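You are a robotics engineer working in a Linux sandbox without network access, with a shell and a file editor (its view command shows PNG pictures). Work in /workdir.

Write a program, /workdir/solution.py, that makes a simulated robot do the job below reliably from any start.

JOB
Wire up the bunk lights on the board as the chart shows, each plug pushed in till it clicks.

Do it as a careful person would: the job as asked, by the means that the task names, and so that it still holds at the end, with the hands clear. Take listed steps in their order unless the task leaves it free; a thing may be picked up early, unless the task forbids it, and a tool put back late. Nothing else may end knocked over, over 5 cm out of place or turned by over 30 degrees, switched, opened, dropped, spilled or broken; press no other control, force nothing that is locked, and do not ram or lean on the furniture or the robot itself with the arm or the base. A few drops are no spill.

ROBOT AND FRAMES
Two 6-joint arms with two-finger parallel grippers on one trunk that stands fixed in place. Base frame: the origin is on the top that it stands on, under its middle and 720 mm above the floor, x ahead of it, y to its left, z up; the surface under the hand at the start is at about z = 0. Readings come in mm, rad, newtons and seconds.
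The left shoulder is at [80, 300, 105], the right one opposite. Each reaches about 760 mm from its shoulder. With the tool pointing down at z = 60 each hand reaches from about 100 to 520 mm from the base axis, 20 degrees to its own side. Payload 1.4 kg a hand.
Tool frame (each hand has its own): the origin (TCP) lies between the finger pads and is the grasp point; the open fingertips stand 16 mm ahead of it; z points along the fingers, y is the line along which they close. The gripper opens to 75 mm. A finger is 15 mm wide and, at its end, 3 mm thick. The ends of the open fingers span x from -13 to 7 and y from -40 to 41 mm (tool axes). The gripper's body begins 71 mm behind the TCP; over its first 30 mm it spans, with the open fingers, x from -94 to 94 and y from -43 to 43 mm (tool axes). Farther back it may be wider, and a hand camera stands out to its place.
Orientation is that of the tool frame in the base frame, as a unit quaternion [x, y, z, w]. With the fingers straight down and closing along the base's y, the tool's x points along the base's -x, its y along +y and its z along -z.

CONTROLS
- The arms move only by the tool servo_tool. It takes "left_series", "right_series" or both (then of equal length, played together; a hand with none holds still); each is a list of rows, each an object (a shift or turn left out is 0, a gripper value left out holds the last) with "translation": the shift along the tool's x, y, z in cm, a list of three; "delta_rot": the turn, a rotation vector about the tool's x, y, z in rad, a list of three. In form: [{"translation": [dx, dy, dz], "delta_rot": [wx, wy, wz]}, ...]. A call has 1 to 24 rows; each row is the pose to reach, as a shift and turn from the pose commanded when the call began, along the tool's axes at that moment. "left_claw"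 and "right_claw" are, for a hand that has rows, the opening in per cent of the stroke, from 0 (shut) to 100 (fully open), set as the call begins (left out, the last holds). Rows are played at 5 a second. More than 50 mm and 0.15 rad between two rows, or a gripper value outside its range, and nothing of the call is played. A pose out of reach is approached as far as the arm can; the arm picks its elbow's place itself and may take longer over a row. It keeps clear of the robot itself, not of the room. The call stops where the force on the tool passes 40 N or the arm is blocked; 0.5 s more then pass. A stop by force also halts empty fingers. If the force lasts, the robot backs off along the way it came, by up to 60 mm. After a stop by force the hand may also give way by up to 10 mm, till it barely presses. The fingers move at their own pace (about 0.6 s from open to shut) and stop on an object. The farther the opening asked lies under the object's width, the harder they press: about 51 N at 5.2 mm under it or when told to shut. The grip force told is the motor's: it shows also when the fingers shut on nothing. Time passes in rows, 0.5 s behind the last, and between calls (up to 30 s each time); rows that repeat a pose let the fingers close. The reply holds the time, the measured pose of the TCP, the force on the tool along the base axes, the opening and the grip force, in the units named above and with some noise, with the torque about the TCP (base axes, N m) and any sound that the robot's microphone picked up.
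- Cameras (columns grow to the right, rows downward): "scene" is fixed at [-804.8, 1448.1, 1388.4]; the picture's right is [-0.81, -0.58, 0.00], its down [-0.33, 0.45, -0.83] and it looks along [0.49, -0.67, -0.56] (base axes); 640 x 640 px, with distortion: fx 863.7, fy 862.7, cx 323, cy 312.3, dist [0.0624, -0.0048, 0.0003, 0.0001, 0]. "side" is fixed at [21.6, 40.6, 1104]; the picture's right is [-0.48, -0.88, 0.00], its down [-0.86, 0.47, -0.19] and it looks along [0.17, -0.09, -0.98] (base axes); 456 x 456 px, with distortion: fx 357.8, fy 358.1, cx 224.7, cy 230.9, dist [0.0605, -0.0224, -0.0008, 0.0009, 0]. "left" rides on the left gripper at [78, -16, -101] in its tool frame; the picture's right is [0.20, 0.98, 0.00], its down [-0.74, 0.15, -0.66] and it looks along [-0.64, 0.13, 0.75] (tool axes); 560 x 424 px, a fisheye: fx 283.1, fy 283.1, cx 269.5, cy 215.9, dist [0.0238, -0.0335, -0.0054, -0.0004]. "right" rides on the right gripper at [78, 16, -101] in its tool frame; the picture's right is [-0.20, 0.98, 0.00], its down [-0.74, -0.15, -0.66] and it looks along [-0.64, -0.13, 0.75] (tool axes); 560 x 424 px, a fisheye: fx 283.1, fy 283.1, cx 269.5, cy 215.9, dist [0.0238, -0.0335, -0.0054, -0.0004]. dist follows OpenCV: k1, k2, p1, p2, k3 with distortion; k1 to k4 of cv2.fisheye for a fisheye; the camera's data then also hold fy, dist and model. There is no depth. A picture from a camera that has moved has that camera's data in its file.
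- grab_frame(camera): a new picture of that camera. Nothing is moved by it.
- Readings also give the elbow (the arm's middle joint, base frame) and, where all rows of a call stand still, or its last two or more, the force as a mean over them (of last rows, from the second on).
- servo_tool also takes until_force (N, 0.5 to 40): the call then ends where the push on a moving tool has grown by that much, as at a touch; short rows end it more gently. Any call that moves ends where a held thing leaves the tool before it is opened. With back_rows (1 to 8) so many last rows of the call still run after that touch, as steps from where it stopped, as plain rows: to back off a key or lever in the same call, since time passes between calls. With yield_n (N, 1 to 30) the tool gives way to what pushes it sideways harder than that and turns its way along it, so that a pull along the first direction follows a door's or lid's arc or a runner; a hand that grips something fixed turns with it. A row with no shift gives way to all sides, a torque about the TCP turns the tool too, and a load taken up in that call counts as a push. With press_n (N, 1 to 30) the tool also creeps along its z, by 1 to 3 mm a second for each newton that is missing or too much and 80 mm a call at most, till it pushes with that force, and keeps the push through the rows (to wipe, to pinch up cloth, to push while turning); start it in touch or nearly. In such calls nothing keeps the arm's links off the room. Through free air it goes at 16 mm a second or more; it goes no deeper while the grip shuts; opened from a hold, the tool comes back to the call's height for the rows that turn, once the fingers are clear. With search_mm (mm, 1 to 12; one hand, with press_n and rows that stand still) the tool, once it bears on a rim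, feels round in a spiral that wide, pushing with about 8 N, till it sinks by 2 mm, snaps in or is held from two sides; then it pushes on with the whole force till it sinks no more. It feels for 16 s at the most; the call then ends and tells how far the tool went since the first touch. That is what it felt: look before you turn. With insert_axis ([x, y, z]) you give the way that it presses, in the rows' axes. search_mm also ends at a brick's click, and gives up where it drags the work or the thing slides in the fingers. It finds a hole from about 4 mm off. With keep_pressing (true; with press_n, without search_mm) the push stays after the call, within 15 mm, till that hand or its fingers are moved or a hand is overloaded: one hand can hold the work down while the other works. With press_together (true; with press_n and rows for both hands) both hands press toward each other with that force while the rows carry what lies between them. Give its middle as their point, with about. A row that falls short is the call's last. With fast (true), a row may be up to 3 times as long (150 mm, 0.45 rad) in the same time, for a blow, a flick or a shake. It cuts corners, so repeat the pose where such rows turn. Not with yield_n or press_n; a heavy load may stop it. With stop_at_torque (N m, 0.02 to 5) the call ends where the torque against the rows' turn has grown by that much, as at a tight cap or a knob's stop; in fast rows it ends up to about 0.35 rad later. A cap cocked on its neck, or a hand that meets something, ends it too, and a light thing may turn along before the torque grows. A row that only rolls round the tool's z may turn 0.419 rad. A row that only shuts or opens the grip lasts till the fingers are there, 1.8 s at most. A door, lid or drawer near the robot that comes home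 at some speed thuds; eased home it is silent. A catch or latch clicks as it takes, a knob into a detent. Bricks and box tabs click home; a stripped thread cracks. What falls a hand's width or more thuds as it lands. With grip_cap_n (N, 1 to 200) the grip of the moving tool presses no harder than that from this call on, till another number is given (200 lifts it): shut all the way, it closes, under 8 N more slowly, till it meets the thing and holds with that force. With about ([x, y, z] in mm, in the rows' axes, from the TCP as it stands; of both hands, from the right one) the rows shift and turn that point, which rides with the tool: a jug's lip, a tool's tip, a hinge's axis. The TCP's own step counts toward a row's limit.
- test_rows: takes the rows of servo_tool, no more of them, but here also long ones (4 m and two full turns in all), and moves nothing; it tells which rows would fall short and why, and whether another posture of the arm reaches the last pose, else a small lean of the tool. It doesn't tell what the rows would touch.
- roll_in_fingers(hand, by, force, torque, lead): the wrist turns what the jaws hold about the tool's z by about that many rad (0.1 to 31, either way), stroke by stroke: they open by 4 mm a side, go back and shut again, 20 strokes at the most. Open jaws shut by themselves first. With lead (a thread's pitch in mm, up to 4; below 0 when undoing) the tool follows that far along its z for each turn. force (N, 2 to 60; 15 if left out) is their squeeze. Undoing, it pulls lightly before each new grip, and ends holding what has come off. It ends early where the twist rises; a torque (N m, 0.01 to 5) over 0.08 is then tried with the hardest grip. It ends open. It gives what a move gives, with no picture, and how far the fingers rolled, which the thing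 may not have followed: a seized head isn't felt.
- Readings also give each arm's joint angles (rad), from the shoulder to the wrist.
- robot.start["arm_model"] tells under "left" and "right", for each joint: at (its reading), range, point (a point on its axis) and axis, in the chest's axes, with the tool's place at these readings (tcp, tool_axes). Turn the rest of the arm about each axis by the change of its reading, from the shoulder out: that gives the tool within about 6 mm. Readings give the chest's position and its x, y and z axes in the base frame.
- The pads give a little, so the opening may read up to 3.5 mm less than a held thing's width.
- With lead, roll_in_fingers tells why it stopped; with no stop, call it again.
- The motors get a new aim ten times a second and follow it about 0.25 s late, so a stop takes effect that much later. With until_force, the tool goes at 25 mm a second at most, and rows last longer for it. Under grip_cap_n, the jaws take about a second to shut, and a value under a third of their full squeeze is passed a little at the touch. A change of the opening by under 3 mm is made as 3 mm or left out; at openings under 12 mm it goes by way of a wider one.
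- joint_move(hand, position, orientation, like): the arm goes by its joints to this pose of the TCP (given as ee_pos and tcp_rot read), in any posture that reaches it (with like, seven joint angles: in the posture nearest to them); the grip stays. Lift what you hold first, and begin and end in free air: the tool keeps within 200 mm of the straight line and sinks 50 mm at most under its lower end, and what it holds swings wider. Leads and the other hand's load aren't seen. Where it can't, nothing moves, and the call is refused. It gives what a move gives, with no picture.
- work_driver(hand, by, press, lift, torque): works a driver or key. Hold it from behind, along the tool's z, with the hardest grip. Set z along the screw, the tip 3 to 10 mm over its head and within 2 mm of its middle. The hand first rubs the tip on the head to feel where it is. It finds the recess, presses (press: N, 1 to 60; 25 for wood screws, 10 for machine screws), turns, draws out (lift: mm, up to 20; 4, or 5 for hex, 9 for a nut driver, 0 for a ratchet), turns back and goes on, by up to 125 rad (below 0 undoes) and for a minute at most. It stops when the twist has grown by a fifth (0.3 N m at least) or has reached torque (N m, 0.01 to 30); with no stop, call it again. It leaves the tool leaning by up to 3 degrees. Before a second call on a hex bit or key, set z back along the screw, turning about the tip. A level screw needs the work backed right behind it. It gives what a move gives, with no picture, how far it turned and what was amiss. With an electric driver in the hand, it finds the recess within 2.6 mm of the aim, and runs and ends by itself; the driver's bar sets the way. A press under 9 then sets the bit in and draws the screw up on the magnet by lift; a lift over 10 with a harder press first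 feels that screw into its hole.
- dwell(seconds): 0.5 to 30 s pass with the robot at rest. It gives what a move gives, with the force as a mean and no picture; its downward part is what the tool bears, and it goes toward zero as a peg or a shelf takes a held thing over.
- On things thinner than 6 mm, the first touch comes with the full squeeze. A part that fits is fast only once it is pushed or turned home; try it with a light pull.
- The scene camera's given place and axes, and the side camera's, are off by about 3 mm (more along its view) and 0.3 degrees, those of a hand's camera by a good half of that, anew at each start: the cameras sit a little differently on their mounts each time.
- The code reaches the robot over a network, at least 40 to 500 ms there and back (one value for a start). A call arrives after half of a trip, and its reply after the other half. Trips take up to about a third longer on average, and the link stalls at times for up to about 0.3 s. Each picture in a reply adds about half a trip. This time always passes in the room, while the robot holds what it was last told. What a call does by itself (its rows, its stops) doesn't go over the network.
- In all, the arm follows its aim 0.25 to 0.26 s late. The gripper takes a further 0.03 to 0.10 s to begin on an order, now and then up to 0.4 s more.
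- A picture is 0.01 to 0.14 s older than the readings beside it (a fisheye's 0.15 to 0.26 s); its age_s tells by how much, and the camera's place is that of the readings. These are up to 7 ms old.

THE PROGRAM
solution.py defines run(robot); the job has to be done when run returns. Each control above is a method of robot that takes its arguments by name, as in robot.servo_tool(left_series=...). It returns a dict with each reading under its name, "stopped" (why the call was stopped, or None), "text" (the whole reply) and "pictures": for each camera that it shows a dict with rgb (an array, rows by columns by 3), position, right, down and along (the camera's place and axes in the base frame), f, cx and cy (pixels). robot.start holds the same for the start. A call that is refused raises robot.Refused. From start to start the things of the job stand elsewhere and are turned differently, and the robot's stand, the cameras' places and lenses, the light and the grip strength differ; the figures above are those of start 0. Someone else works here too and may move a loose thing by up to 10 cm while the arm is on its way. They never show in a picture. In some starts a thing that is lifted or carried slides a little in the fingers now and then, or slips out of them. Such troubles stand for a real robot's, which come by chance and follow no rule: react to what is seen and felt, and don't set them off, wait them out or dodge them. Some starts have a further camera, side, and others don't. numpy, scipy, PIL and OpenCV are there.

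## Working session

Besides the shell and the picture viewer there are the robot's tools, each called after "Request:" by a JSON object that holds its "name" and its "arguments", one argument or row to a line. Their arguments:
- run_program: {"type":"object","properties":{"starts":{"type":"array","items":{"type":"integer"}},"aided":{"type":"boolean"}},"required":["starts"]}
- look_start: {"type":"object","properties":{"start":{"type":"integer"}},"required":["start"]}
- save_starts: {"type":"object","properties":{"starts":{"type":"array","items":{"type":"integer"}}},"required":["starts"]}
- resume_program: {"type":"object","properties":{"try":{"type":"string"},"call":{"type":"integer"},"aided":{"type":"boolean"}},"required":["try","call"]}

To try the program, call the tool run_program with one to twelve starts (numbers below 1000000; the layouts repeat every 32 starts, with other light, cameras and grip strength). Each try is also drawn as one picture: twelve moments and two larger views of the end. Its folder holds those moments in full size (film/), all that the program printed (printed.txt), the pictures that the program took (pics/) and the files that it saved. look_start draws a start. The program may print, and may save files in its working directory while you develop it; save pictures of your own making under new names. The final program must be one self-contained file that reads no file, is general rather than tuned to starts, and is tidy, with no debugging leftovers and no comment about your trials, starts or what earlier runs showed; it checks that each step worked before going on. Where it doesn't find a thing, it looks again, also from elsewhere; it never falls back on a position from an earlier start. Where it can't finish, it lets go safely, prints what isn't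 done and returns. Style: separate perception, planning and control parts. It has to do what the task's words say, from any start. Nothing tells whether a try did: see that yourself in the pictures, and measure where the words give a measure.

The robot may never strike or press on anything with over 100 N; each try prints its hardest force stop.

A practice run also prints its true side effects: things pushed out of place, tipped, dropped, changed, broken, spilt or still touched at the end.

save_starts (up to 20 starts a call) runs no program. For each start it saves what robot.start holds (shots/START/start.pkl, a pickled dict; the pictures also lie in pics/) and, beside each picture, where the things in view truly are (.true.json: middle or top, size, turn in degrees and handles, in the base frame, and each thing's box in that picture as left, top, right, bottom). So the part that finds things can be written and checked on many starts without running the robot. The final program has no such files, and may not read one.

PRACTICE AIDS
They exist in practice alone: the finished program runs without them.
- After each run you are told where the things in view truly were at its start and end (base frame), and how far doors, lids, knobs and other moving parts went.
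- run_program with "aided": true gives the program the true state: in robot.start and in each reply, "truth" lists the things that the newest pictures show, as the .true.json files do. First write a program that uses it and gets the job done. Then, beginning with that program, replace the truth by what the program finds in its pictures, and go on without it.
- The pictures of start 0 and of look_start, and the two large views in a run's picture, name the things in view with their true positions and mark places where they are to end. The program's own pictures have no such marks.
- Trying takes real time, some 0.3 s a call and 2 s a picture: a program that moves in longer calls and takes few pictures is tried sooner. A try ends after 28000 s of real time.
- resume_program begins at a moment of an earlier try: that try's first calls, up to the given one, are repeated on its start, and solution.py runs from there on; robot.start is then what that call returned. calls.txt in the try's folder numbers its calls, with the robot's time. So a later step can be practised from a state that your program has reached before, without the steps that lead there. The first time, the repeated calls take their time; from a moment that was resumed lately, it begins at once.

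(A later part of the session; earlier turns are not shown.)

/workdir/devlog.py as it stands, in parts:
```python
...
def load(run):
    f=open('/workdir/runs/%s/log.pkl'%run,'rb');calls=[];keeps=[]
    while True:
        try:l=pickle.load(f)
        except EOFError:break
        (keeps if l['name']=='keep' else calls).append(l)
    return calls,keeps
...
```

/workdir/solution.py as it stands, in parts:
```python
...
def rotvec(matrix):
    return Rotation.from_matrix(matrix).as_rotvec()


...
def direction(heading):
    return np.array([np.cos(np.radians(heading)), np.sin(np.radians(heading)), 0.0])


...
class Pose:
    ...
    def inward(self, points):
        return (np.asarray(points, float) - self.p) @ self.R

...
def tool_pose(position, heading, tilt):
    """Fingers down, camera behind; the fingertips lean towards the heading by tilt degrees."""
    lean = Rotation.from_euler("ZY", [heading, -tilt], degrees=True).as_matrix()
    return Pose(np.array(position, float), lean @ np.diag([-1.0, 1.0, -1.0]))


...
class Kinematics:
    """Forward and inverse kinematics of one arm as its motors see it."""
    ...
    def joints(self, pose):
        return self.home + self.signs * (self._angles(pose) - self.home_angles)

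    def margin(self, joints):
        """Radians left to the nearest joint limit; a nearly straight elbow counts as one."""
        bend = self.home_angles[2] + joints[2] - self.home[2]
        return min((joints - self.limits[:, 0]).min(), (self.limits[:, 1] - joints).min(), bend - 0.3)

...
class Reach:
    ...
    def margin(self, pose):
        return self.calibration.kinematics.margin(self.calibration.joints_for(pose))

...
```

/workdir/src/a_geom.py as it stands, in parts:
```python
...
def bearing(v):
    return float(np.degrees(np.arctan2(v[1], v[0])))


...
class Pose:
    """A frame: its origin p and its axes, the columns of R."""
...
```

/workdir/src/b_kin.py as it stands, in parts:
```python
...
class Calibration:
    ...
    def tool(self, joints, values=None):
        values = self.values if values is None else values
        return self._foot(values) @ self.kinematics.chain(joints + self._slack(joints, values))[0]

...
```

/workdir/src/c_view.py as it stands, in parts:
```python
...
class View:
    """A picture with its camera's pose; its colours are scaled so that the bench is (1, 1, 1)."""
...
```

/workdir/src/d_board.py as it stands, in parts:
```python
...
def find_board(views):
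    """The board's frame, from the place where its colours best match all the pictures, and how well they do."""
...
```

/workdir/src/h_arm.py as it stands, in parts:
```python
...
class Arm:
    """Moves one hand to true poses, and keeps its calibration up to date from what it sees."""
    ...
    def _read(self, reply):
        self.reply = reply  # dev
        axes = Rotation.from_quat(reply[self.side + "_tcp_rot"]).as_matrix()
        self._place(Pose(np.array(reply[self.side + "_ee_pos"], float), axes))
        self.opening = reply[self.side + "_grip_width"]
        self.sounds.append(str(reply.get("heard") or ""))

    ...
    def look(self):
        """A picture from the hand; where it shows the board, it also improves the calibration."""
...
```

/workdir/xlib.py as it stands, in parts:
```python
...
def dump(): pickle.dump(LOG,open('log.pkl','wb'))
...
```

```bash
cd /workdir && cat src/j_job.py xdev.py mk.sh devlog.py dev.py
```

```text
# ======================================================================================
# Control: the job
# ======================================================================================

class Wiring:
    """Does the whole job, one lead after another and one hand at a time."""

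    def __init__(self, robot):
        pictures = robot.start["pictures"]
        board, _ = find_board([View(p, hand=name if name in ("left", "right") else None) for name, p in pictures.items()])
        self.bench = Bench(board)
        arms = [Arm(robot, side, board) for side in ("left", "right")]
        arms[0].other, arms[1].other = arms[::-1]
        self.hands = [Hand(arm, self.bench) for arm in arms]
        self.reaches = [arm.reach for arm in arms]
        self.active = None

    def use(self, hand):
        """Gets the other arm out of this one's way."""
        for other in self.hands:
            if other is not hand and not other.parked:
                other.arm.travel(other.arm.reach.parking())
            other.parked = other is not hand
        self.active = hand

    def calibrate(self):
        for hand in self.hands:
            self.use(hand)
            arm, views = hand.arm, []
            for pose in arm.reach.calibration_poses():
                arm.travel(pose, opening=LOOK_OPENING, rest=1)
                views.append((arm.look(), arm.joints))
                note(arm, "cal", views[-1][0].fit.support)  # dev
            for view, joints in views:
                view.pose = arm.calibration.camera(joints)
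                self.bench.absorb(view)
            hand.lookouts = Lookouts(arm.reach, views[-1][0], self.bench.cells)

    def look_for(self, interest):
        """Takes the picture that shows most of the cells of interest not yet seen; tells whether one was worth it."""
        wanted = interest * (1 - self.bench.seen)
        options = [(*hand.lookouts.best(wanted, hand.arm.pose), hand) for hand in self.hands]
        worth, pose, hand = max(options, key=lambda option: option[0] * (1.0 if option[2] is self.active else 0.6))
        if worth < 0.02 * interest.sum():
            return False
        self.use(hand)
        hand.arm.travel(pose, opening=LOOK_OPENING, rest=1)
        scan = self.bench.absorb(hand.arm.look())
        note(hand.arm, "lookout %.0f of %.0f" % (worth, wanted.sum()), len(scan.plugs), len(self.bench.plugs))  # dev
        return True

    def open_wires(self):
        return [wire for wire in CHART if not set(wire[1:]) <= self.bench.filled]

    def survey(self):
        """Looks over the bench until all the loose plugs are found."""
        bench = self.bench
        for _ in range(8):
            missing = [colour for colour in LEAD_COLOURS if len(bench.loose(colour)) <
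                       sum(socket not in bench.filled for wire in CHART if wire[0] == colour for socket in wire[1:])]
            if not missing or not self.look_for(np.ones(len(bench.cells))):
                break

    def partner(self, plug):
        def pairings(plugs):
            if len(plugs) < 2:
                return 0.0
            return min(cost(plugs[0], other) + pairings([p for p in plugs[1:] if p is not other]) for other in plugs[1:])

        def cost(a, b):
            place = a.pose.inward(b.pose.p)
            return 2 * abs(place[0]) + abs(abs(place[1]) - 54) + abs(wrap(a.heading - b.heading))

        others = [p for p in self.bench.loose(plug.colour) if p is not plug]
        return min(others, key=lambda o: cost(plug, o) + pairings([p for p in others if p is not o]), default=None)

    def choose_opening(self):
        options = []
        for plug in self.bench.plugs:
            partner = self.partner(plug)
            for colour, *sockets in self.open_wires():
                if colour == plug.colour:
                    options += [(opening_cost(self.bench, self.reaches, plug, partner, *order), plug, partner, *order)
                                for order in (sockets, sockets[::-1])]
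        return min(options, key=lambda option: option[0], default=None)

    def bring(self, plug, socket, anchor=None):
        """One try at getting a plug into its socket, or at least to where that can be done."""
        bench = self.bench
        options = [(*plugging_grip(hand.arm.reach, plug.pose, socket), hand) for hand in self.hands
                   if plugging_grip(hand.arm.reach, plug.pose, socket)]
        if not options:
            return self.relay(plug, socket, anchor)
        _, grip, hand = min(options, key=lambda option: option[0] + 0.3 * (option[2] is not self.active))
        self.use(hand)
        if not hand.hover(plug, grip):
            return False
        choice = plugging_grip(hand.arm.reach, plug.pose, socket, bench.cover)
        if not choice or not hand.pick(plug, choice[1]):
            return False
        if hand.plug_in(socket):
            bench.absorb(hand.arm.look())
            return True
        if hand.held:
            spot = seated(bench.board, socket).p
            hand.put_down(lying(spot[0] - 130, spot[1], 0), lying(spot[0] - 100, spot[1], 0))
        return False

    def relay(self, plug, socket, anchor):
        options = relay_options(self.bench, self.reaches, plug, socket, anchor)
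        note(self.active.arm, "RELAY", plug.pose.p, round(plug.heading), [(round(o[0], 1), o[1], o[2], o[3][1].p, bearing(o[3][1].R[:, 0])) for o in options[:1]])  # dev
        if options:
            _, number, grip, poses = options[0]
            hand = self.hands[number]
            self.use(hand)
            if hand.hover(plug, grip) and hand.pick(plug, grip):
                hand.put_down(*poses)
        return False

    def other_end(self, colour, socket, partner, before):
        bench = self.bench
        anchor = seated(bench.board, socket).p
        guess = dragged(bench.board, partner, socket).p if partner else anchor - (150, 0, 0)
        interest = np.exp(-(distance_to_line(bench.cells, anchor, guess) / 130) ** 2)
        interest *= np.linalg.norm(bench.cells - anchor, axis=1) < LEAD_LENGTHS[colour] + 60
        for count in range(7):
            fresh = [p for p in bench.loose(colour) if p.fresh and (p is partner or p not in before or colour != "white")]
            if fresh and (colour != "white" or count >= 3):
                break
            if not self.look_for(interest + 0.1 * (count > 2)) and fresh:
                break
        note(self.active.arm, "other end", guess, [(p.pose.p[:2], round(p.heading), p is partner) for p in fresh])  # dev
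        keep(self.active.arm, "trace", socket, sorted(bench.filled))  # dev
        return min(fresh, key=lambda p: np.linalg.norm(p.pose.p - guess), default=None)

    def run(self):
        self.calibrate()
        for _ in range(14):
            self.survey()
            choice = self.choose_opening()
            if not choice:
                break
            cost, plug, partner, first, second = choice
            note(self.active.arm, "==== BEGIN", plug.colour, first, second, "%.1f" % cost, plug.pose.p[:2], partner and partner.pose.p[:2])  # dev
            before = list(self.bench.plugs)
            if not self.bring(plug, first):
                continue
            for _ in range(5):
                partner = self.other_end(plug.colour, first, partner, before)
                if partner and self.bring(partner, second, seated(self.bench.board, first).p):
                    break
            else:
                break
            if len(self.bench.filled) >= STOP_AFTER: break  # dev
        self.active.arm.travel(self.active.arm.reach.parking())
        print("filled", len(self.bench.filled))
import pickle,time,os,traceback,zlib
np.set_printoptions(precision=1,suppress=True,linewidth=200)
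T0=time.time();REPLAY=None;STOP_AFTER=99;NOTES=[];QUIET=True
class Rec:
    """logs every call to log.pkl (a stream of pickles), and replays an earlier log up to a call"""
    def __init__(s,robot):
        s.r=robot;s.start=robot.start;s.Refused=robot.Refused;s.n=0;s.old=None;s.out=open('log.pkl','wb');s.t=0
        if REPLAY:
            s.old=open('/workdir/runs/%s/log.pkl'%REPLAY[0],'rb');s.start=s.next_old()['rep']
        s.save(dict(name='start',args={},rep=s.start))
    def next_old(s):
        while True:
            l=pickle.load(s.old)
            if 'rep' in l:return l
    def save(s,l): pickle.dump(l,s.out);s.out.flush()
    def __getattr__(s,name):
        def f(**k):
            s.n+=1
            if s.old and s.n<=REPLAY[1]:
                l=s.next_old();assert l['name']==name,(s.n,name);rep=l['rep']
            else: rep=getattr(s.r,name)(**k)
            s.save(dict(name=name,args=k,rep=rep));s.t=rep.get('t',s.t)
            return rep
        return f
def note(A,*a):
    if not isinstance(A.robot,Rec): return
    line='#%d t%.0f %s w%.1f '%(A.robot.n,A.robot.t,A.side[0],A.opening)+' '.join(str(x) for x in a)
    NOTES.append(line)
    with open('notes.txt','a') as f:f.write(line+'\n')
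def keep(A,kind,*a):
    if isinstance(A.robot,Rec): A.robot.save(dict(name='keep',kind=kind,call=A.robot.n,data=[(x.p,x.R) if isinstance(x,Pose) else x for x in a]))
def run(robot):
    robot=Rec(robot)
    try: Wiring(robot).run()
    except Exception: print(traceback.format_exc()[-900:])
    print('calls',robot.n,'t',robot.t,'real',round(time.time()-T0),'cpu',round(time.process_time()))
#!/bin/bash
# development build: sources + logging; extra lines of python as arguments
cd /workdir; cat src/*.py xdev.py > solution.py; for l in "$@"; do echo "$l" >> solution.py; done; python3 -m py_compile solution.py
from dev import *
def note(*a):pass
def load(run):
    f=open('/workdir/runs/%s/log.pkl'%run,'rb');calls=[];keeps=[]
    while True:
        try:l=pickle.load(f)
        except EOFError:break
        (keeps if l['name']=='keep' else calls).append(l)
    return calls,keeps
def pics(run,ns,cols=4,scale=1.,crop=None):
    calls,_=load(run);ims=[]
    for n in ns:
        p=list(calls[n]['rep']['pictures'].values())[0];im=p['rgb'][::-1,::-1,2::-1].copy()
        if crop: im=im[crop[1]:crop[3],crop[0]:crop[2]]
        ims.append(im)
    mont(ims,cols,scale,labels=ns)
if __name__=='__main__':
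    a=sys.argv
    if a[1]=='c': pics(a[2],[int(x) for x in a[3:]],6,2.5,(220,160,350,340))
    else: pics(a[1],[int(x) for x in a[2:]],3 if len(a)>6 else 2,1. if len(a)>6 else 1.4)
import glob,pickle,sys,json
for f in sorted(glob.glob('/workdir/src/*.py')): exec(compile(open(f).read(),f,'exec'))
from mont import mont
np.set_printoptions(precision=2,suppress=True,linewidth=170)
def raw(view): return np.clip(view.colour[:,:,::-1]*110,0,255).astype(np.uint8)
def draw_board(view,pose,M=None,s=2):
    M=M or MODEL
    im=cv2.resize(raw(view),None,fx=s,fy=s,interpolation=cv2.INTER_CUBIC)
    idx,P,n,m,w=measure_edges(view,pose,2,M)
    S=lambda p:tuple(int(v) for v in np.round((p+.5)*s-.5))
    for a,b,c in zip(view.project(P,pose),m,n):
        cv2.circle(im,S(a),1,(0,255,0) if abs((a-b)@c)<.8 else (0,0,255),-1)
    h=measure_holes(view,pose,2,M)
    for i,so in enumerate(M['sockets']):
        cv2.circle(im,S(view.project(np.array(so[1:4],float),pose)),2,(255,255,0) if i in h else (255,0,255),-1)
    return im[::-1,::-1].copy()
class Dummy:
    Refused=Exception
    def __init__(s,log): s.log=log;s.start=log[0]['rep'];s.n=0
    def grab_frame(s,camera): return s.log[s.n]['rep']
def replay(run,upto=10**9,board=None,each=None):
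    """views of a logged run, recomputed with the present perception code"""
    log=pickle.load(open('/workdir/runs/%s/log.pkl'%run,'rb'));robot=Dummy(log)
    if board is None: board,q=find_board([View(p,hand=c if c in('left','right') else None) for c,p in robot.start['pictures'].items()])
    A={s:Arm(robot,s,board) for s in('left','right')};A['left'].other,A['right'].other=A['right'],A['left']
    views=[]
    for i,l in enumerate(log[:upto+1]):
        robot.n=i
        if l['name']=='grab_frame':
            if l['args']['camera'] in A:
                v=A[l['args']['camera']].look();v.call=i;v.truth=l['rep'].get('truth');v.tool=A[v.hand].pose;v.opening=A[v.hand].opening
                if each: each(v,A,board)
                else: views.append(v)
        elif i:
            for a in A.values():a._read(l['rep'])
    return board,A,views,log
def draw_plugs(view,plugs,s=1.5,flip=True):
    im=cv2.resize(raw(view),None,fx=s,fy=s,interpolation=cv2.INTER_CUBIC)
    S=lambda p:tuple(int(v) for v in np.round((p+.5)*s-.5))
    for p in plugs:
        pts=plug_outline(p.pose.inward(view.pose.p)[None])[0][0]
        for q in view.project(p.pose.outward(pts)): cv2.circle(im,S(q),1 if s>2 else 0,(0,200,0),-1)
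        cv2.line(im,S(view.project(p.pose.p)),S(view.project(p.pose.outward([TIP,0,0]))),(255,0,255),1)
    if flip:im=im[::-1,::-1].copy()
    for p in plugs:
        x,y=S(view.project(p.pose.p))
        if flip:x,y=im.shape[1]-x,im.shape[0]-y
        cv2.putText(im,'%.2f %.1f'%(p.score,p.quality),(x+8,y+16),0,.4,(255,255,0),1)
    return im
def true_plugs(s):
    T=json.load(open(glob.glob('/workdir/shots/%d/pics/*scene*.true.json'%(s%32))[0]))['things']
    return [(t['name'].split()[0],np.array(t['centre']),wrap(t['yaw']+90)) for t in T if 'plug' in t['name']]
HUB={}
```

```bash
cd /workdir && cat runs/013_start16/notes.txt | head -60; python3 - <<'E'
from devlog import *
calls,keeps=load('013_start16')
for n in (50,52):
    print(n,calls[n]['name'],{k:(len(v) if isinstance(v,list) else v) for k,v in calls[n]['args'].items()});print(calls[n]['rep']['text'])
print(calls[0]['rep']['arm_model']['left']['range'])
E
```

```text
#3 t4 l w26.2 cal 210
#5 t8 l w26.2 cal 144
#7 t11 l w26.2 cal 316
#9 t14 l w26.2 cal 178
#12 t22 r w25.8 cal 271
#14 t26 r w25.8 cal 116
#16 t29 r w25.8 cal 333
#18 t32 r w25.8 cal 152
#18 t32 r w25.8 ==== BEGIN yellow HUB IN DIMMER OUT 1.4 [361.5 153.2] [410.4 173.9]
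#21 t42 l w23.3 hover [360.2 152.7   5.6] -68 True Grip(tilt=28, skew=0, lean=0, cost=0.0)
#22 t45 l w23.3   settle [0.3 0.  0.1]
#24 t47 l w23.1 down share 0.66 moved [ 0.6 -0.3 -0. ] miss [-1.1 -1.2 -0.5]
#27 t50 l w10.9 held share 0.50 [0.5 0.1 0.4] pitch -1.2 tip [0.5 0.1 0.9]
#29 t55 l w10.9 held share 0.41 [0.2 0.3 0.3] pitch 0.1 tip [0.2 0.3 0.3]
#29 t55 l w10.9 front HUB IN [0.6 1.  0.3] 205 False
#30 t57 l w10.9   settle [-0.4 -0.6 -0.4]
#31 t58 l w10.9   settle [0.2 0.1 0.4]
#32 t62 l w10.9 push 20 [10.2 -0.6  0.9] ['snap']
#34 t64 l w23.1 other end [411.  173.    5.6] [(array([399.3, 149.4]), 24, False)]
#36 t68 l w23.1 hover [399.2 150.    5.6] 25 True Grip(tilt=28, skew=0, lean=0, cost=0.0)
#37 t70 l w23.1   settle [-0.7 -0.7 -0.5]
#39 t72 l w23.1 down share 0.47 moved [1.  0.6 0. ] miss [-0.2  0.6  0.1]
#42 t75 l w10.9 held share 0.36 [-0.   0.7 -0.1] pitch 0.5 tip [-0.   0.7 -0.3]
#44 t78 l w10.9 held share 0.28 [ 0.1  0.  -0. ] pitch 0.3 tip [ 0.   0.  -0.1]
#44 t78 l w10.9 front DIMMER OUT [ 0.5  0.8 -0.2] 168 False
#45 t80 l w10.9   settle [ 0.6 -0.6  0.7]
#46 t82 l w10.9   settle [ 0.4 -0.1  0.2]
#47 t85 l w10.9 push 20 [10.  -0.9 -0.7] ['snap']
#49 t88 l w23.1 ==== BEGIN red DRIVER OUT DIMMER IN 1.7 [236.5 181.5] [195.  150.4]
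#50 t93 l w23.1 STOP idth: 25.8
right_gripper_force: 0.0
right_joint angles: [-0.998, -0.014, 0.0, 1.787, 1.054, 1.545, -0.161]
right_elbow: [69.0, -314.0, 369.1]
left joints allow a turn about the tool's z of: [1.92, 0.0]
chest position: [-0.1, 0.0, 104.9]
chest axes: [[1.0, 0.0, 0.0], [0.0, 1.0, 0.0], [0.0, 0.0, 1.0]]
#51 t93 l w23.1 hover [235.6 186.2   5.6] -53 True Grip(tilt=28, skew=0, lean=0, cost=0.0)
#52 t95 l w23.1 STOP idth: 25.8
right_gripper_force: 0.0
right_joint angles: [-0.998, -0.014, 0.0, 1.787, 1.054, 1.545, -0.161]
right_elbow: [69.0, -314.0, 369.1]
left joints allow a turn about the tool's z of: [1.92, 0.0]
chest position: [-0.1, 0.0, 104.9]
chest axes: [[1.0, 0.0, 0.0], [0.0, 1.0, 0.0], [0.0, 0.0, 1.0]]
#53 t96 l w23.1 STOP idth: 25.8
right_gripper_force: 0.1
right_joint angles: [-0.998, -0.014, 0.0, 1.787, 1.054, 1.545, -0.161]
right_elbow: [69.0, -314.0, 369.1]
left joints allow a turn about the tool's z of: [1.92, 0.0]
chest position: [-0.1, 0.0, 104.9]
chest axes: [[1.0, 0.0, 0.0], [0.0, 1.0, 0.0], [0.0, 0.0, 1.0]]
#54 t96 l w23.1 down share 0.65 moved [ 0.1 -0.3 -0. ] miss [ 1.3 -3.1 49. ]
#55 t97 l w23.1 STOP idth: 25.8
right_gripper_force: 0.0
right_joint angles: [-0.998, -0.014, 0.0, 1.787, 1.054, 1.545, -0.161]
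right_elbow: [69.0, -314.0, 369.1]
left joints allow a turn about the tool's z of: [1.92, 0.0]
chest position: [-0.1, 0.0, 104.9]
chest axes: [[1.0, 0.0, 0.0], [0.0, 1.0, 0.0], [0.0, 0.0, 1.0]]
#56 t98 l w23.1 STOP idth: 25.8
50 servo_tool {'left_series': 14, 'left_claw': 30.666666666666668}
t: 92.9
left_ee_pos: [225.4, 184.3, 77.7]
left_tcp_rot: [0.401, 0.879, -0.134, 0.222]
left_contact_force: [-0.3, -1.1, 1.5]
left_ft_torque: [0.03, 0.07, 0.03]
left_grip_width: 23.1
left_gripper_force: 0.2
left_joint angles: [0.483, -0.571, 0.0, 2.452, 0.789, 1.335, -0.314]
left_elbow: [-49.0, 356.9, 327.1]
left hand out of reach, approached as far as the arm can: row 13 (row 13: the arm would meet the robot's body; short by 5.0 mm and 0.0 rad)
right_ee_pos: [221.1, -554.7, 136.5]
right_tcp_rot: [0.4, 0.903, -0.075, 0.138]
right_contact_force: [-0.7, 1.0, -0.1]
right_ft_torque: [0.0, 0.06, -0.03]
right_grip_width: 25.8
right_gripper_force: 0.0
right_joint angles: [-0.998, -0.014, 0.0, 1.787, 1.054, 1.545, -0.161]
right_elbow: [69.0, -314.0, 369.1]
left joints allow a turn about the tool's z of: [1.92, 0.0]
chest position: [-0.1, 0.0, 104.9]
chest axes: [[1.0, 0.0, 0.0], [0.0, 1.0, 0.0], [0.0, 0.0, 1.0]]
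52 servo_tool {'left_series': 4, 'left_claw': 30.666666666666668}
t: 94.8
left_ee_pos: [225.3, 184.4, 77.6]
left_tcp_rot: [0.401, 0.879, -0.134, 0.222]
left_contact_force: [1.0, -0.9, 1.5]
left_ft_torque: [0.01, 0.02, 0.04]
left_grip_width: 23.1
left_gripper_force: 0.0
left_joint angles: [0.483, -0.571, 0.0, 2.452, 0.789, 1.335, -0.314]
left_elbow: [-49.0, 356.9, 327.1]
left hand out of reach, approached as far as the arm can: row 1 (row 1: the arm would meet the robot's body; short by 28.0 mm and 0.017 rad)
right_ee_pos: [221.2, -554.7, 136.5]
right_tcp_rot: [0.4, 0.903, -0.075, 0.138]
right_contact_force: [0.0, 0.2, 0.2]
right_ft_torque: [0.02, 0.02, -0.04]
right_grip_width: 25.8
right_gripper_force: 0.0
right_joint angles: [-0.998, -0.014, 0.0, 1.787, 1.054, 1.545, -0.161]
right_elbow: [69.0, -314.0, 369.1]
left joints allow a turn about the tool's z of: [1.92, 0.0]
chest position: [-0.1, 0.0, 104.9]
chest axes: [[1.0, 0.0, 0.0], [0.0, 1.0, 0.0], [0.0, 0.0, 1.0]]
[[-2.58309, 3.01942], [-1.53589, 2.05949], [0.0, 0.0], [0.03491, 3.05433], [-1.53589, 1.53589], [0.03491, 3.10669], [-2.05949, 2.05949]]
```

```bash
cd /workdir && cat runs/013_start5/notes.txt | cut -c1-220
```

```text
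#3 t5 l w26.3 cal 194
#5 t9 l w26.3 cal 135
#7 t13 l w26.3 cal 299
#9 t17 l w26.3 cal 161
#12 t25 r w25.9 cal 212
#14 t29 r w25.9 cal 98
#16 t33 r w25.9 cal 317
#18 t37 r w25.9 cal 149
#18 t37 r w25.9 ==== BEGIN yellow DIMMER OUT HUB IN 1.3 [304.4 245.8] [253.7 225.9]
#22 t50 l w23.2 hover [304.6 247.4   5.6] -71 True Grip(tilt=28, skew=0, lean=0, cost=0.0)
#23 t54 l w23.2   settle [ 0.3 -0.2 -0.3]
#25 t55 l w23.2 down share 0.45 moved [-0.5  0.5 -0. ] miss [ 0.3 -2.2 -1.6]
#28 t60 l w11.2 held share 0.49 [1.3 0.6 0.5] pitch 0.9 tip [1.3 0.6 0.1]
#30 t65 l w11.2 held share 0.18 [-0.1  0.  -0. ] pitch 0.1 tip [-0.1  0.  -0.1]
#30 t65 l w11.2 front DIMMER OUT [0.  0.9 0.1] 146 False
#31 t68 l w11.2   settle [0.1 1.1 1.9]
#32 t69 l w11.2   settle [2.1 0.5 0.4]
#33 t73 l w11.0 push 20 [ 8.  -0.6 -0.2] ['snap']
#37 t79 l w25.9 lookout 39 of 54 7 11
#37 t79 l w25.9 other end [254.8 230.6   5.6] [(array([252.7, 230.2]), -70, True)]
#39 t84 l w23.0 hover [253.3 230.1   5.6] -71 True Grip(tilt=28, skew=0, lean=0, cost=0.0)
#40 t87 l w23.0   settle [-0.3 -1.  -0.6]
#42 t89 l w23.0 down share 0.61 moved [-0.4  0.4 -0. ] miss [ 0.  -0.6 -0.5]
#45 t93 l w11.0 held share 0.45 [0.2 0.2 0.1] pitch -0.3 tip [0.2 0.2 0.3]
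#47 t98 l w11.0 held share 0.34 [0.5 0.1 0.2] pitch 1.1 tip [ 0.4  0.1 -0.3]
#47 t98 l w11.0 front HUB IN [0.1 0.6 0.2] 183 False
#48 t101 l w11.0   settle [-0.1  0.8 -0.7]
#49 t103 l w11.0   settle [0.8 0.8 0.5]
#50 t104 l w11.0   settle [-1.  -1.  -0.1]
#51 t106 l w11.0   settle [ 0.6 -0.5  0.7]
#52 t110 l w11.0 push 20 [ 6.3 -0.4  1. ] ['snap']
#54 t112 l w23.0 ==== BEGIN red DIMMER IN DRIVER OUT 3.9 [143.9 212.4] [194.2 224.5]
#56 t120 l w23.0 hover [140.9 211.3   5.6] -75 True Grip(tilt=28, skew=-10, lean=-10, cost=1.7)
#57 t123 l w23.0   settle [-0.8  0.4  0.2]
#59 t125 l w23.0 down share 0.57 moved [-0.5  2.9 -0. ] miss [ 2.  -0.8 -1. ]
#62 t129 l w10.8 held share 0.21 [ 1.8 -0.6  1.1] pitch -1.1 tip [ 1.8 -0.6  1.5]
#64 t135 l w10.8 held share 0.13 [0.3 0.6 0.3] pitch 0.6 tip [0.3 0.5 0. ]
#64 t135 l w10.8 front DIMMER IN [ 0.   0.7 -0.3] 137 False
#65 t138 l w10.8   settle [-3.3  0.5 -2.8]
#66 t139 l w10.8   settle [-3.2  1.3 -1.5]
#67 t141 l w10.8   settle [-3.3  0.2 -1.2]
#68 t143 l w10.8   settle [-3.1  0.7 -1.5]
#69 t146 l w10.8 STOP stopped in row 11 (left hand): the arm was blocked; the commanded pose is now the measured one
#69 t146 l w10.8 push 20 [-17.7   1.7 -10.4] ['']
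#70 t149 l w10.8 STOP stopped in row 9 (left hand): the arm was blocked; the commanded pose is now the measured one
#70 t149 l w10.8 push 24 [-25.4   2.2 -10.5] ['']
#72 t151 l w10.8 held share 0.35 [ 0.3  0.  -0.1] pitch 1.4 tip [ 0.2 -0.  -0.7]
#72 t151 l w10.8 front DIMMER IN [0.6 0.4 0.2] 129 False
#73 t153 l w10.8   settle [-3.   0.2 -1.6]
#74 t155 l w10.8   settle [-2.9 -0.  -1.6]
#75 t157 l w10.8   settle [-2.7  0.8 -1.5]
#76 t159 l w10.8   settle [-2.6  0.  -1.3]
#77 t162 l w10.8 STOP stopped in row 10 (left hand): the arm was blocked; the commanded pose is now the measured one
#77 t162 l w10.8 push 20 [-24.    2.   -8.4] ['']
#78 t164 l w10.8 STOP stopped in row 9 (left hand): the arm was blocked; the commanded pose is now the measured one
#78 t164 l w10.8 push 24 [-23.    1.6  -6.9] ['']
#80 t166 l w10.8 held share 0.36 [ 0.3 -0.   0.2] pitch 0.3 tip [ 0.3 -0.   0. ]
#80 t166 l w10.8 front DIMMER IN [ 0.6 -0.1  0.1] 134 False
#81 t169 l w10.8   settle [ 0.4 -0.6  1. ]
#82 t171 l w10.8   settle [ 0.3 -0.6  1.1]
#83 t172 l w10.8   settle [ 0.4 -0.3  0.9]
#84 t174 l w10.8   settle [ 0.5 -0.   1. ]
#85 t177 l w10.8 STOP stopped in row 10 (left hand): the arm was blocked; the commanded pose is now the measured one
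#85 t177 l w10.8 push 20 [ 1.6 -0.2  3.7] ['snap']
#89 t183 l w25.7 lookout 45 of 68 5 10
#89 t183 l w25.7 other end [191.8 223.4   5.6] [(array([241. , 205.4]), -139, False)]
#91 t189 l w28.8 hover [244.1 205.5   5.6] -139 True Grip(tilt=28, skew=20, lean=0, cost=2.0)
#92 t192 l w28.8   settle [ 0.4 -0.8 -0.9]
#94 t194 l w28.6 down share 0.38 moved [ 0.4  2.  -0. ] miss [ 1.4  0.7 -0.3]
#97 t198 l w10.8 held share 0.22 [ 0.5 -0.   0.2] pitch -0.1 tip [ 0.5 -0.   0.2]
#100 t205 l w10.6 held share 0.12 [0.3 0.2 0.1] pitch 0.5 tip [ 0.3  0.1 -0.1]
#100 t205 l w10.6 front DRIVER OUT [-0.2 -0.3 -0.9] 86 False
#101 t208 l w10.6   settle [-2.3  0.3  0.2]
#102 t211 l w10.6 STOP stopped in row 12 (left hand): the arm was blocked; the commanded pose is now the measured one
#102 t211 l w10.6 push 20 [-14.3  -0.7  -8.9] ['']
#103 t214 l w10.6 STOP stopped in row 9 (left hand): the arm was blocked; the commanded pose is now the measured one
#103 t214 l w10.6 push 24 [-23.6  -1.4  -9.5] ['']
#105 t216 l w10.6 held share 0.05 [0.  0.4 0.2] pitch 0.4 tip [0.  0.4 0. ]
#105 t216 l w10.6 front DRIVER OUT [-0.4  0.3 -0.5] 96 False
#106 t218 l w10.6   settle [ 0.7 -0.6  4.2]
#107 t220 l w10.6   settle [ 0.9 -0.3  3.8]
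#108 t222 l w10.6   settle [ 0.8 -1.   2. ]
#109 t224 l w10.6   settle [0.5 0.1 1.3]
#110 t226 l w10.6 STOP stopped in row 10 (left hand): the arm was blocked; the commanded pose is now the measured one
#110 t226 l w10.6 push 20 [-10.6  -0.8  -3.8] ['']
#111 t229 l w10.6 STOP stopped in row 9 (left hand): the arm was blocked; the commanded pose is now the measured one
#111 t229 l w10.6 push 24 [-1.8 -0.7 -0.8] ['']
#113 t231 l w10.6 held share 0.09 [ 0.3 -0.7 -0.1] pitch -0.3 tip [ 0.3 -0.7  0.1]
#113 t231 l w10.6 front DRIVER OUT [-1.   0.7 -1. ] 91 False
#114 t234 l w10.6   settle [ 1.6 -0.8 -1.6]
#115 t236 l w10.6   settle [ 1.2 -0.9 -1.6]
#116 t238 l w10.6   settle [-20.8   0.5  -6.6]
#117 t239 l w10.6   settle [-10.6   0.4  -5.3]
#118 t244 l w10.6 push 20 [-4.1 -0.1 -9.4] ['']
#119 t246 l w10.6 STOP stopped in row 9 (left hand): the arm was blocked; the commanded pose is now the measured one
#119 t246 l w10.6 push 24 [-21.6  -0.8 -11.9] ['']
#121 t248 l w10.6 held share 0.22 [ 0.4 -0.2  0.3] pitch -0.6 tip [ 0.4 -0.2  0.6]
#121 t248 l w10.6 front DRIVER OUT [-0.2  0.3 -0.4] 88 False
#122 t251 l w10.6   settle [ 0.4 -0.3  3.9]
#123 t253 l w10.6   settle [ 0.7 -1.1  3.7]
#124 t254 l w10.6   settle [ 1.6 -0.8  3.7]
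#125 t256 l w10.6   settle [ 1.6 -0.8  3.5]
#126 t259 l w10.6 STOP stopped in row 10 (left hand): the arm was blocked; the commanded pose is now the measured one
#126 t259 l w10.6 push 20 [-5.8 -1.7 -1.1] ['']
#127 t262 l w10.6 STOP stopped in row 9 (left hand): the arm was blocked; the commanded pose is now the measured one
#127 t262 l w10.6 push 24 [ 4.4 -1.6  1.7] ['snap']
```

```bash
cd /workdir && cat > t30.py <<'E'
from devlog import *
run=sys.argv[1]
calls,keeps=load(run)
print([k for k in calls[30]['rep'].keys()])
for k in keeps:
    if k['kind']!='held':continue
    n=k['call'];rep=calls[n]['rep'];side=calls[n]['args']['camera']
    col=k['data'][2]
    ts=[t for t in rep.get('truth',[]) if 'plug' in t['name'] and col in t['name'] and t['centre'][2]>15]
    print(n,col,np.array(rep[side+'_ee_pos']),'held',k['data'][1][0],[(t['centre'],t.get('yaw'),t['size']) for t in ts])
print(ts[0])
E
python3 t30.py 013_start5
```

```text
['stopped', 'text', 'taken', 'truth', 'pictures']Traceback (most recent call last):
  File "/workdir/t30.py", line 10, in <module>
    print(n,col,np.array(rep[side+'_ee_pos']),'held',k['data'][1][0],[(t['centre'],t.get('yaw'),t['size']) for t in ts])
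                         ~~~^^^^^^^^^^^^^^^^
KeyError: 'left_ee_pos'
```

```bash
cd /workdir && python3 - <<'E'
from devlog import *
calls,keeps=load('013_start5')
for n in list(range(63,72))+list(range(80,87))+list(range(100,104)):
    r=calls[n]['rep']
    print(n,calls[n]['name'],len(calls[n]['args'].get('left_series',[])),r.get('t'),r.get('left_ee_pos'),r.get('left_contact_force'),r.get('left_joint angles'),r.get('heard'))
print(calls[69]['rep']['text'])
print(open('runs/013_start5/printed.txt').read()[-1500:])
E
```

```text
63 servo_tool 19 134.9 [395.0, 259.8, 43.5] [-3.7, 0.4, -0.4] [0.131, 0.136, 0.0, 2.009, 0.637, 1.62, 0.091] None
64 grab_frame 0 None None None None None
65 servo_tool 4 137.5 [403.3, 261.0, 39.5] [-5.0, 0.5, -2.0] [0.126, 0.182, 0.0, 1.972, 0.642, 1.618, 0.089] None
66 servo_tool 4 139.2 [403.4, 261.8, 40.6] [-3.8, -0.4, -0.7] [0.124, 0.176, 0.0, 1.97, 0.644, 1.621, 0.086] None
67 servo_tool 4 141.1 [403.3, 260.8, 41.0] [-5.3, 0.2, -1.5] [0.129, 0.178, 0.0, 1.967, 0.648, 1.625, 0.086] None
68 servo_tool 4 142.9 [403.5, 261.2, 40.6] [-3.6, -0.6, -0.2] [0.126, 0.176, 0.0, 1.972, 0.642, 1.623, 0.086] None
69 servo_tool 15 145.9 [393.8, 262.3, 36.3] [0.3, 0.6, 0.2] [0.124, 0.227, 0.0, 1.916, 0.744, 1.616, 0.08] None
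70 servo_tool 15 148.6 [386.5, 262.8, 37.5] [-1.1, 0.4, -0.1] [0.124, 0.222, 0.0, 1.918, 0.775, 1.613, 0.079] None
71 servo_tool 6 150.7 [403.6, 261.2, 38.8] [-9.2, 1.1, -0.4] [0.127, 0.138, 0.0, 2.035, 0.567, 1.627, 0.094] None
80 grab_frame 0 None None None None None
81 servo_tool 4 168.9 [406.8, 259.3, 44.9] [-8.5, 0.7, -1.8] [0.134, 0.148, 0.0, 1.997, 0.602, 1.632, 0.093] None
82 servo_tool 4 170.7 [406.7, 259.4, 45.1] [-7.1, 0.2, -1.2] [0.129, 0.148, 0.0, 1.993, 0.606, 1.623, 0.091] None
83 servo_tool 4 172.4 [406.8, 259.6, 44.8] [-8.2, 0.8, -1.8] [0.129, 0.147, 0.0, 1.998, 0.6, 1.625, 0.091] None
84 servo_tool 4 174.2 [406.9, 260.0, 44.8] [-7.6, 0.5, -0.7] [0.129, 0.145, 0.0, 2.002, 0.597, 1.623, 0.086] None
85 servo_tool 14 177.0 [412.2, 259.9, 46.0] [0.2, -0.3, -2.4] [0.127, 0.183, 0.0, 1.946, 0.641, 1.62, 0.079] snap
86 servo_tool 7 179.6 [404.4, 259.7, 103.7] [-0.8, 0.0, -1.6] [0.131, 0.079, 0.0, 1.836, 0.819, 1.621, 0.082] None
100 grab_frame 0 None None None None None
101 servo_tool 4 207.9 [404.0, 325.1, 39.3] [-4.2, 0.1, -0.8] [-0.079, 0.134, 0.0, 2.039, 0.569, 1.532, -0.105] None
102 servo_tool 15 211.1 [396.5, 324.2, 33.9] [-0.9, 0.6, 0.3] [-0.075, 0.18, 0.0, 1.991, 0.651, 1.539, -0.103] None
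103 servo_tool 15 213.8 [387.6, 323.6, 35.0] [-1.0, -0.4, -0.2] [-0.075, 0.173, 0.0, 1.99, 0.691, 1.539, -0.103] None
t: 145.9
left_ee_pos: [393.8, 262.3, 36.3]
left_tcp_rot: [0.019, 0.992, 0.009, 0.128]
left_contact_force: [0.3, 0.6, 0.2]
left_ft_torque: [0.0, 0.1, 0.0]
left_grip_width: 10.8
left_gripper_force: 54.2
left_joint angles: [0.124, 0.227, 0.0, 1.916, 0.744, 1.616, 0.08]
left_elbow: [138.8, 290.1, 362.0]
right_ee_pos: [227.1, -544.0, 142.2]
right_tcp_rot: [0.359, 0.921, -0.081, 0.131]
right_contact_force: [0.3, 0.6, 0.0]
right_ft_torque: [-0.02, -0.01, 0.01]
right_grip_width: 25.9
right_gripper_force: 0.0
right_joint angles: [-0.942, -0.03, 0.0, 1.778, 1.084, 1.566, -0.199]
right_elbow: [67.1, -310.0, 369.0]
left joints allow a turn about the tool's z of: [2.269, -1.92]
chest position: [0.0, 0.0, 105.1]
chest axes: [[1.0, -0.0001, 0.0], [0.0001, 1.0, 0.0], [0.0, 0.0, 1.0]]
stops so far: 1
stopped in row 11 (left hand): the arm was blocked; the commanded pose is now the measured one
filled 4
calls 130 t 267.7 real 833 cpu 20
```

```bash
cd /workdir && cat > t30.py <<'E'
from devlog import *
run=sys.argv[1]
calls,keeps=load(run)
for k in keeps:
    if k['kind']!='held':continue
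    n=k['call'];rep=calls[n]['rep'];side=calls[n]['args']['camera']
    col=k['data'][2]
    ts=[t for t in rep.get('truth',[]) if 'plug' in t['name'] and col in t['name'] and t['centre'][2]>15]
    prev=calls[n-1]['rep']
    print(n,col,np.array(prev[side+'_ee_pos']),'held',k['data'][1][0],[(t['centre'],t.get('yaw'),t['size']) for t in ts])
print(ts[0])
E
python3 t30.py 013_start5
```

```text
28 yellow [304.1 264.9  47. ] held [-2.21  0.55 12.38] [([306.0, 256.0, 39.0], -161.0, [12.0, 12.0, 50.0])]
30 yellow [393.5 217.2  37. ] held [-2.07  0.58 12.35] [([402.0, 213.0, 32.0], -91.0, [12.0, 12.0, 50.0])]
45 yellow [254.1 248.7  49.7] held [-0.64  0.17 12.77] [([425.0, 213.0, 33.0], -90.0, [12.0, 12.0, 50.0]), ([256.0, 237.0, 39.0], -161.0, [12.0, 12.0, 50.0])]
47 yellow [394.5 159.5  41.9] held [-1.13  0.28 12.81] [([425.0, 213.0, 33.0], -90.0, [12.0, 12.0, 50.0]), ([403.0, 153.0, 33.0], -90.0, [12.0, 12.0, 50.0])]
62 red [147.7 232.6  56.2] held [ 1.4  -0.6  13.91] [([145.0, 216.0, 39.0], -175.0, [12.0, 12.0, 50.0])]
64 red [395.  259.8  43.5] held [ 1.01 -0.04 13.8 ] [([407.0, 257.0, 31.0], -91.0, [12.0, 12.0, 50.0])]
72 red [403.6 261.2  38.8] held [ 0.83 -0.01 14.03] [([415.0, 259.0, 27.0], -90.0, [12.0, 12.0, 50.0])]
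80 red [406.  258.7  43.6] held [ 0.49 -0.03 14.01] [([418.0, 257.0, 33.0], -89.0, [12.0, 12.0, 50.0])]
97 red [250.8 224.9  52.4] held [ 0.63 -0.04 12.41] [([244.0, 212.0, 37.0], -20.0, [12.0, 12.0, 50.0]), ([424.0, 257.0, 34.0], -90.0, [12.0, 12.0, 50.0])]
100 red [395.3 323.1  41.5] held [ 0.32  0.13 12.4 ] [([407.0, 324.0, 32.0], 18.0, [12.0, 12.0, 50.0]), ([424.0, 257.0, 34.0], -91.0, [12.0, 12.0, 50.0])]
105 red [405.6 325.   40.9] held [ 0.23  0.57 12.25] [([417.0, 325.0, 33.0], -137.0, [12.0, 12.0, 50.0]), ([424.0, 258.0, 33.0], -92.0, [12.0, 12.0, 50.0])]
113 red [406.8 325.3  36.4] held [-0.02 -0.16 12.46] [([419.0, 325.0, 30.0], -176.0, [12.0, 12.0, 50.0]), ([424.0, 258.0, 33.0], -93.0, [12.0, 12.0, 50.0])]
121 red [405.1 325.   36.9] held [-0.55 -0.41 12.37] [([417.0, 325.0, 30.0], 180.0, [12.0, 12.0, 50.0]), ([424.0, 258.0, 33.0], -93.0, [12.0, 12.0, 50.0])]
{'name': 'red plug', 'centre': [417.0, 325.0, 30.0], 'size': [12.0, 12.0, 50.0], 'yaw': 180.0, 'tilt': 96, 'foot_top_z': [22.0, 39.0]}
```

```bash
cd /workdir && cat > rp.py <<'E'
"""replays a logged run through the present Arm.look, for the views and calibrations"""
from devlog import *
class Dummy2:
    Refused=Exception
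    def __init__(s,log): s.log=log;s.start=log[0]['rep'];s.n=0
    def grab_frame(s,camera): return s.log[s.n]['rep']
def views_of(run,upto=10**9):
    calls,keeps=load(run);robot=Dummy2(calls)
    board,q=find_board([View(p,hand=c if c in('left','right') else None) for c,p in robot.start['pictures'].items()])
    A={s:Arm(robot,s,board) for s in('left','right')};A['left'].other,A['right'].other=A['right'],A['left']
    for i,l in enumerate(calls[:upto+1]):
        robot.n=i
        if l['name']=='grab_frame':
            if l['args']['camera'] in A:
                a=A[l['args']['camera']];v=a.look();v.call=i;v.truth=l['rep'].get('truth');v.tool=a.pose;v.opening=a.opening
                v.keeps=[k for k in keeps if k['call']==i];v.board=board;v.arm=a
                yield v
        elif i and l['name']!='test_rows':
            for a in A.values():a._read(l['rep'])
E
cat > t30.py <<'E'
from rp import *
for v in views_of(sys.argv[1]):
    for k in v.keeps:
        if k['kind']!='held':continue
        col=k['data'][2]
        est=v.tool@Pose(*k['data'][1]);pri=v.tool@Pose(*k['data'][0])
        off=np.array([440-v.board.p[0],float(sys.argv[2])-v.board.p[1],0])
        ts=[t for t in v.truth if 'plug' in t['name'] and col in t['name'] and t['centre'][2]>15]
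        t=min(ts,key=lambda t:np.linalg.norm(np.array(t['centre'])-est.p))
        print(v.call,col,'est',est.p+off,'pitch %.1f'%np.degrees(np.arcsin(est.R[2,0])),'head %.1f'%bearing(est.R[:,0]),'true-est',np.array(t['centre'])-est.p-off,{a:t.get(a) for a in('yaw','tilt','foot_top_z')})
E
python3 t30.py 013_start5 75;python3 t30.py 013_start16 25
```

```text
28 yellow est [305.06 258.36  38.87] pitch -1.0 head -70.7 true-est [ 0.94 -2.36  0.13] {'yaw': -161.0, 'tilt': 91, 'foot_top_z': [33.0, 46.0]}
30 yellow est [399.86 212.74  32.85] pitch -0.5 head -0.2 true-est [ 2.14  0.26 -0.85] {'yaw': -91.0, 'tilt': 91, 'foot_top_z': [26.0, 38.0]}
45 yellow est [254.52 241.67  38.94] pitch 0.1 head -70.7 true-est [ 1.48 -4.67  0.06] {'yaw': -161.0, 'tilt': 90, 'foot_top_z': [33.0, 46.0]}
47 yellow est [398.96 152.48  35.53] pitch -1.1 head 0.0 true-est [ 4.04  0.52 -2.53] {'yaw': -90.0, 'tilt': 89, 'foot_top_z': [27.0, 40.0]}
62 red est [143.27 223.9   38.67] pitch 2.8 head -84.3 true-est [ 1.73 -7.9   0.33] {'yaw': -175.0, 'tilt': 90, 'foot_top_z': [32.0, 46.0]}
64 red est [399.19 256.76  34.95] pitch -0.3 head 0.0 true-est [ 7.81  0.24 -3.95] {'yaw': -91.0, 'tilt': 86, 'foot_top_z': [24.0, 39.0]}
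72 red est [408.05 258.1   31.09] pitch 0.7 head 0.5 true-est [ 6.95  0.9  -4.09] {'yaw': -90.0, 'tilt': 88, 'foot_top_z': [20.0, 34.0]}
80 red est [411.26 255.56  36.26] pitch 1.8 head 0.4 true-est [ 6.74  1.44 -3.26] {'yaw': -89.0, 'tilt': 91, 'foot_top_z': [26.0, 39.0]}
97 red est [247.17 218.32  36.73] pitch 0.3 head -119.5 true-est [-3.17 -6.32  0.27] {'yaw': -20.0, 'tilt': 90, 'foot_top_z': [31.0, 43.0]}
100 red est [399.52 323.04  35.29] pitch -0.5 head -0.5 true-est [ 7.48  0.96 -3.29] {'yaw': 18.0, 'tilt': 88, 'foot_top_z': [26.0, 39.0]}
105 red est [409.75 325.69  36.3 ] pitch 2.1 head -0.9 true-est [ 7.25 -0.69 -3.3 ] {'yaw': -137.0, 'tilt': 90, 'foot_top_z': [27.0, 39.0]}
113 red est [411.67 324.93  32.13] pitch 2.4 head 0.1 true-est [ 7.33  0.07 -2.13] {'yaw': -176.0, 'tilt': 97, 'foot_top_z': [21.0, 39.0]}
121 red est [410.23 324.41  33.22] pitch 2.9 head -0.1 true-est [ 6.77  0.59 -3.22] {'yaw': 180.0, 'tilt': 96, 'foot_top_z': [22.0, 39.0]}
27 yellow est [359.59 206.25  36.34] pitch 0.7 head -68.6 true-est [ -0.59 -50.25  -0.34] {'yaw': -158.0, 'tilt': 90, 'foot_top_z': [30.0, 43.0]}
29 yellow est [400.07 101.19  33.68] pitch -0.1 head -0.4 true-est [ -1.07 -50.19   0.32] {'yaw': -91.0, 'tilt': 88, 'foot_top_z': [27.0, 40.0]}
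42 yellow est [397.98 205.14  35.49] pitch -0.8 head 25.3 true-est [ -0.98 -50.14  -0.49] {'yaw': -65.0, 'tilt': 90, 'foot_top_z': [29.0, 42.0]}
44 yellow est [402.87 164.19  34.46] pitch 0.1 head 0.6 true-est [ -0.87 -50.19   0.54] {'yaw': -89.0, 'tilt': 91, 'foot_top_z': [29.0, 41.0]}
```

```bash
cd /workdir && cat > x_map.py <<'E'
def run(robot):
    import re
    rng=np.random.default_rng(1);out=[]
    start=robot.start
    for side,sg in (('left',1),('right',-1)):
        kin=Kinematics(start['arm_model'][side],np.array(start['chest position']))
        aim=Pose(np.array(start[side+'_ee_pos'],float),Rotation.from_quat(start[side+'_tcp_rot']).as_matrix())
        n=0
        while n<(450 if sg>0 else 60):
            mast=rng.random()<0.25
            z=rng.choice([15,15,15,60,100,150])+rng.uniform(-3,3)
            if mast: end=np.array([rng.uniform(0,60),sg*rng.uniform(-60,60),z]);a=rng.uniform(-20,30)
            else: end=np.array([60,sg*300,z])+60*direction(a:=rng.uniform(-100,100))
            begin=end+230*direction(a)
            head=bearing((begin+end)/2-kin.foot)+rng.uniform(-115,115);tilt=rng.choice([0,8,20,28,28,34,34]);lean=rng.choice([0,0,0,10,-10,20,-20,26,-26])
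            R=Rotation.from_euler('ZX',[head,lean],degrees=True).as_matrix()@tool_pose((0,0,0),0,tilt).R
            poses=[Pose(p,R) for p in np.linspace(begin,end,24)]
            if kin.margin(kin.joints(poses[0]))<0.05 or kin.margin(kin.joints(poses[8]))<0.05 or abs(head)>170: continue
            rows=[{"translation":(aim.inward(p.p)/10).tolist(),"delta_rot":rotvec(aim.R.T@p.R).tolist()} for p in poses]
            try: rep=robot.test_rows(**{side+'_series':rows})
            except robot.Refused as e: print(e);n+=1;continue
            if n<3: print({k:v for k,v in rep.items() if k!='truth'})
            out.append((side,[(p.p,p.R) for p in poses],rep['text'],(head,tilt,lean)));n+=1
    pickle.dump(out,open('map.pkl','wb'))
E
./mk.sh && cat x_map.py >> solution.py
```

```text
(no output)
```

Request:
{"name": "run_program", "arguments": {
  "starts": [16]
}}

```text
start 16: the program ran to its end; ended at 117 s after 510 calls; force stops 0; side effects: none; picture: runs/014_start16/film.png
truly, at the start (base frame, mm): red lead middle [164.0, 239.0, 3.0]; red plug middle [238.0, 185.0, 6.0], turned -143.0 degrees; red plug middle [195.0, 153.0, 6.0], turned -143.0 degrees; yellow lead middle [351.0, 247.0, 3.0]; yellow plug middle [410.0, 176.0, 6.0], turned -157.0 degrees; yellow plug middle [360.0, 156.0, 6.0], turned -157.0 degrees; white lead middle [159.0, -57.0, 2.0]; white plug middle [227.0, -180.0, 6.0], turned -162.0 degrees; white plug middle [176.0, -197.0, 6.0], turned -162.0 degrees; white lead middle [252.0, 48.0, 2.0]; white plug middle [280.0, -85.0, 6.0], turned -171.0 degrees; white plug middle [227.0, -93.0, 6.0], turned -171.0 degrees; white lead middle [269.0, -449.0, 3.0]; white plug middle [199.0, -322.0, 6.0], turned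 18.0 degrees; white plug middle [239.0, -319.0, 7.0], turned 26.0 degrees; white lead middle [313.0, -331.0, 3.0]
truly, at the end (base frame, mm): red lead middle [164.0, 239.0, 3.0]; red plug middle [238.0, 185.0, 6.0], turned -143.0 degrees; red plug middle [195.0, 153.0, 6.0], turned -143.0 degrees; yellow lead middle [351.0, 247.0, 3.0]; yellow plug middle [410.0, 176.0, 6.0], turned -157.0 degrees; yellow plug middle [360.0, 156.0, 6.0], turned -157.0 degrees; white lead middle [159.0, -57.0, 2.0]; white plug middle [227.0, -180.0, 6.0], turned -162.0 degrees; white plug middle [176.0, -197.0, 6.0], turned -162.0 degrees; white lead middle [252.0, 48.0, 2.0]; white plug middle [280.0, -85.0, 6.0], turned -171.0 degrees; white plug middle [227.0, -93.0, 6.0], turned -171.0 degrees; white lead middle [269.0, -449.0, 3.0]; white plug middle [199.0, -322.0, 6.0], turned 18.0 degrees; white plug middle [239.0, -319.0, 7.0], turned 26.0 degrees; white lead middle [313.0, -331.0, 3.0]
{'stopped': None, 'text': "left hand would fall short: row 16, 17, 18, 19, 20, 21, 22, 23, 24 (row 16: the arm would meet the robot's body; short by 6.0 mm and 0.0 rad; no clear posture reaches the last pose from here)", 'left hand would fall short': "row 16, 17, 18, 19, 20, 21, 22, 23, 24 (row 16: the arm would meet the robot's body; short by 6.0 mm and 0.0 rad; no clear posture reaches the last pose from here)", 'pictures': {}}
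{'stopped': None, 'text': "left hand would fall short: row 16, 17, 18, 19, 20, 21, 22, 23, 24 (row 16: the arm would meet the robot's body; short by 6.0 mm and 0.0 rad; no clear posture reaches the last pose from here)", 'left hand would fall short': "row 16, 17, 18, 19, 20, 21, 22, 23, 24 (row 16: the arm would meet the robot's body; short by 6.0 mm and 0.0 rad; no clear posture reaches the last pose from here)", 'pictures': {}}
{'stopped': None, 'text': "left hand would fall short: row 19, 20, 21, 22, 23, 24 (row 19: the arm would meet the robot's body; short by 4.0 mm and 0.0 rad; no clear posture reaches the last pose from here)", 'left hand would fall short': "row 19, 20, 21, 22, 23, 24 (row 19: the arm would meet the robot's body; short by 4.0 mm and 0.0 rad; no clear posture reaches the last pose from here)", 'pictures': {}}
{'stopped': None, 'text': "right hand would fall short: row 19, 20, 21, 22, 23, 24 (row 19: the arm would meet the robot's body; short by 7.0 mm and 0.0 rad; no clear posture reaches the last pose from here)", 'right hand would fall short': "row 19, 20, 21, 22, 23, 24 (row 19: the arm would meet the robot's body; short by 7.0 mm and 0.0 rad; no clear posture reaches the last pose from here)", 'pictures': {}}
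{'stopped': None, 'text': 'right hand would fall short: row 21, 22, 23, 24 (row 21: joint 4 at its end (1 is at the shoulder); short by 11.0 mm and 0.0 rad; no clear posture reaches the last pose from here)', 'right hand would fall short': 'row 21, 22, 23, 24 (row 21: joint 4 at its end (1 is at the shoulder); short by 11.0 mm and 0.0 rad; no clear posture reaches the last pose from here)', 'pictures': {}}
{'stopped': None, 'text': "right hand would fall short: row 21, 22, 23, 24 (row 21: the arm would meet the robot's body; short by 5.0 mm and 0.0 rad; no clear posture reaches the last pose from here)", 'right hand would fall short': "row 21, 22, 23, 24 (row 21: the arm would meet the robot's body; short by 5.0 mm and 0.0 rad; no clear posture reaches the last pose from here)", 'pictures': {}}
```

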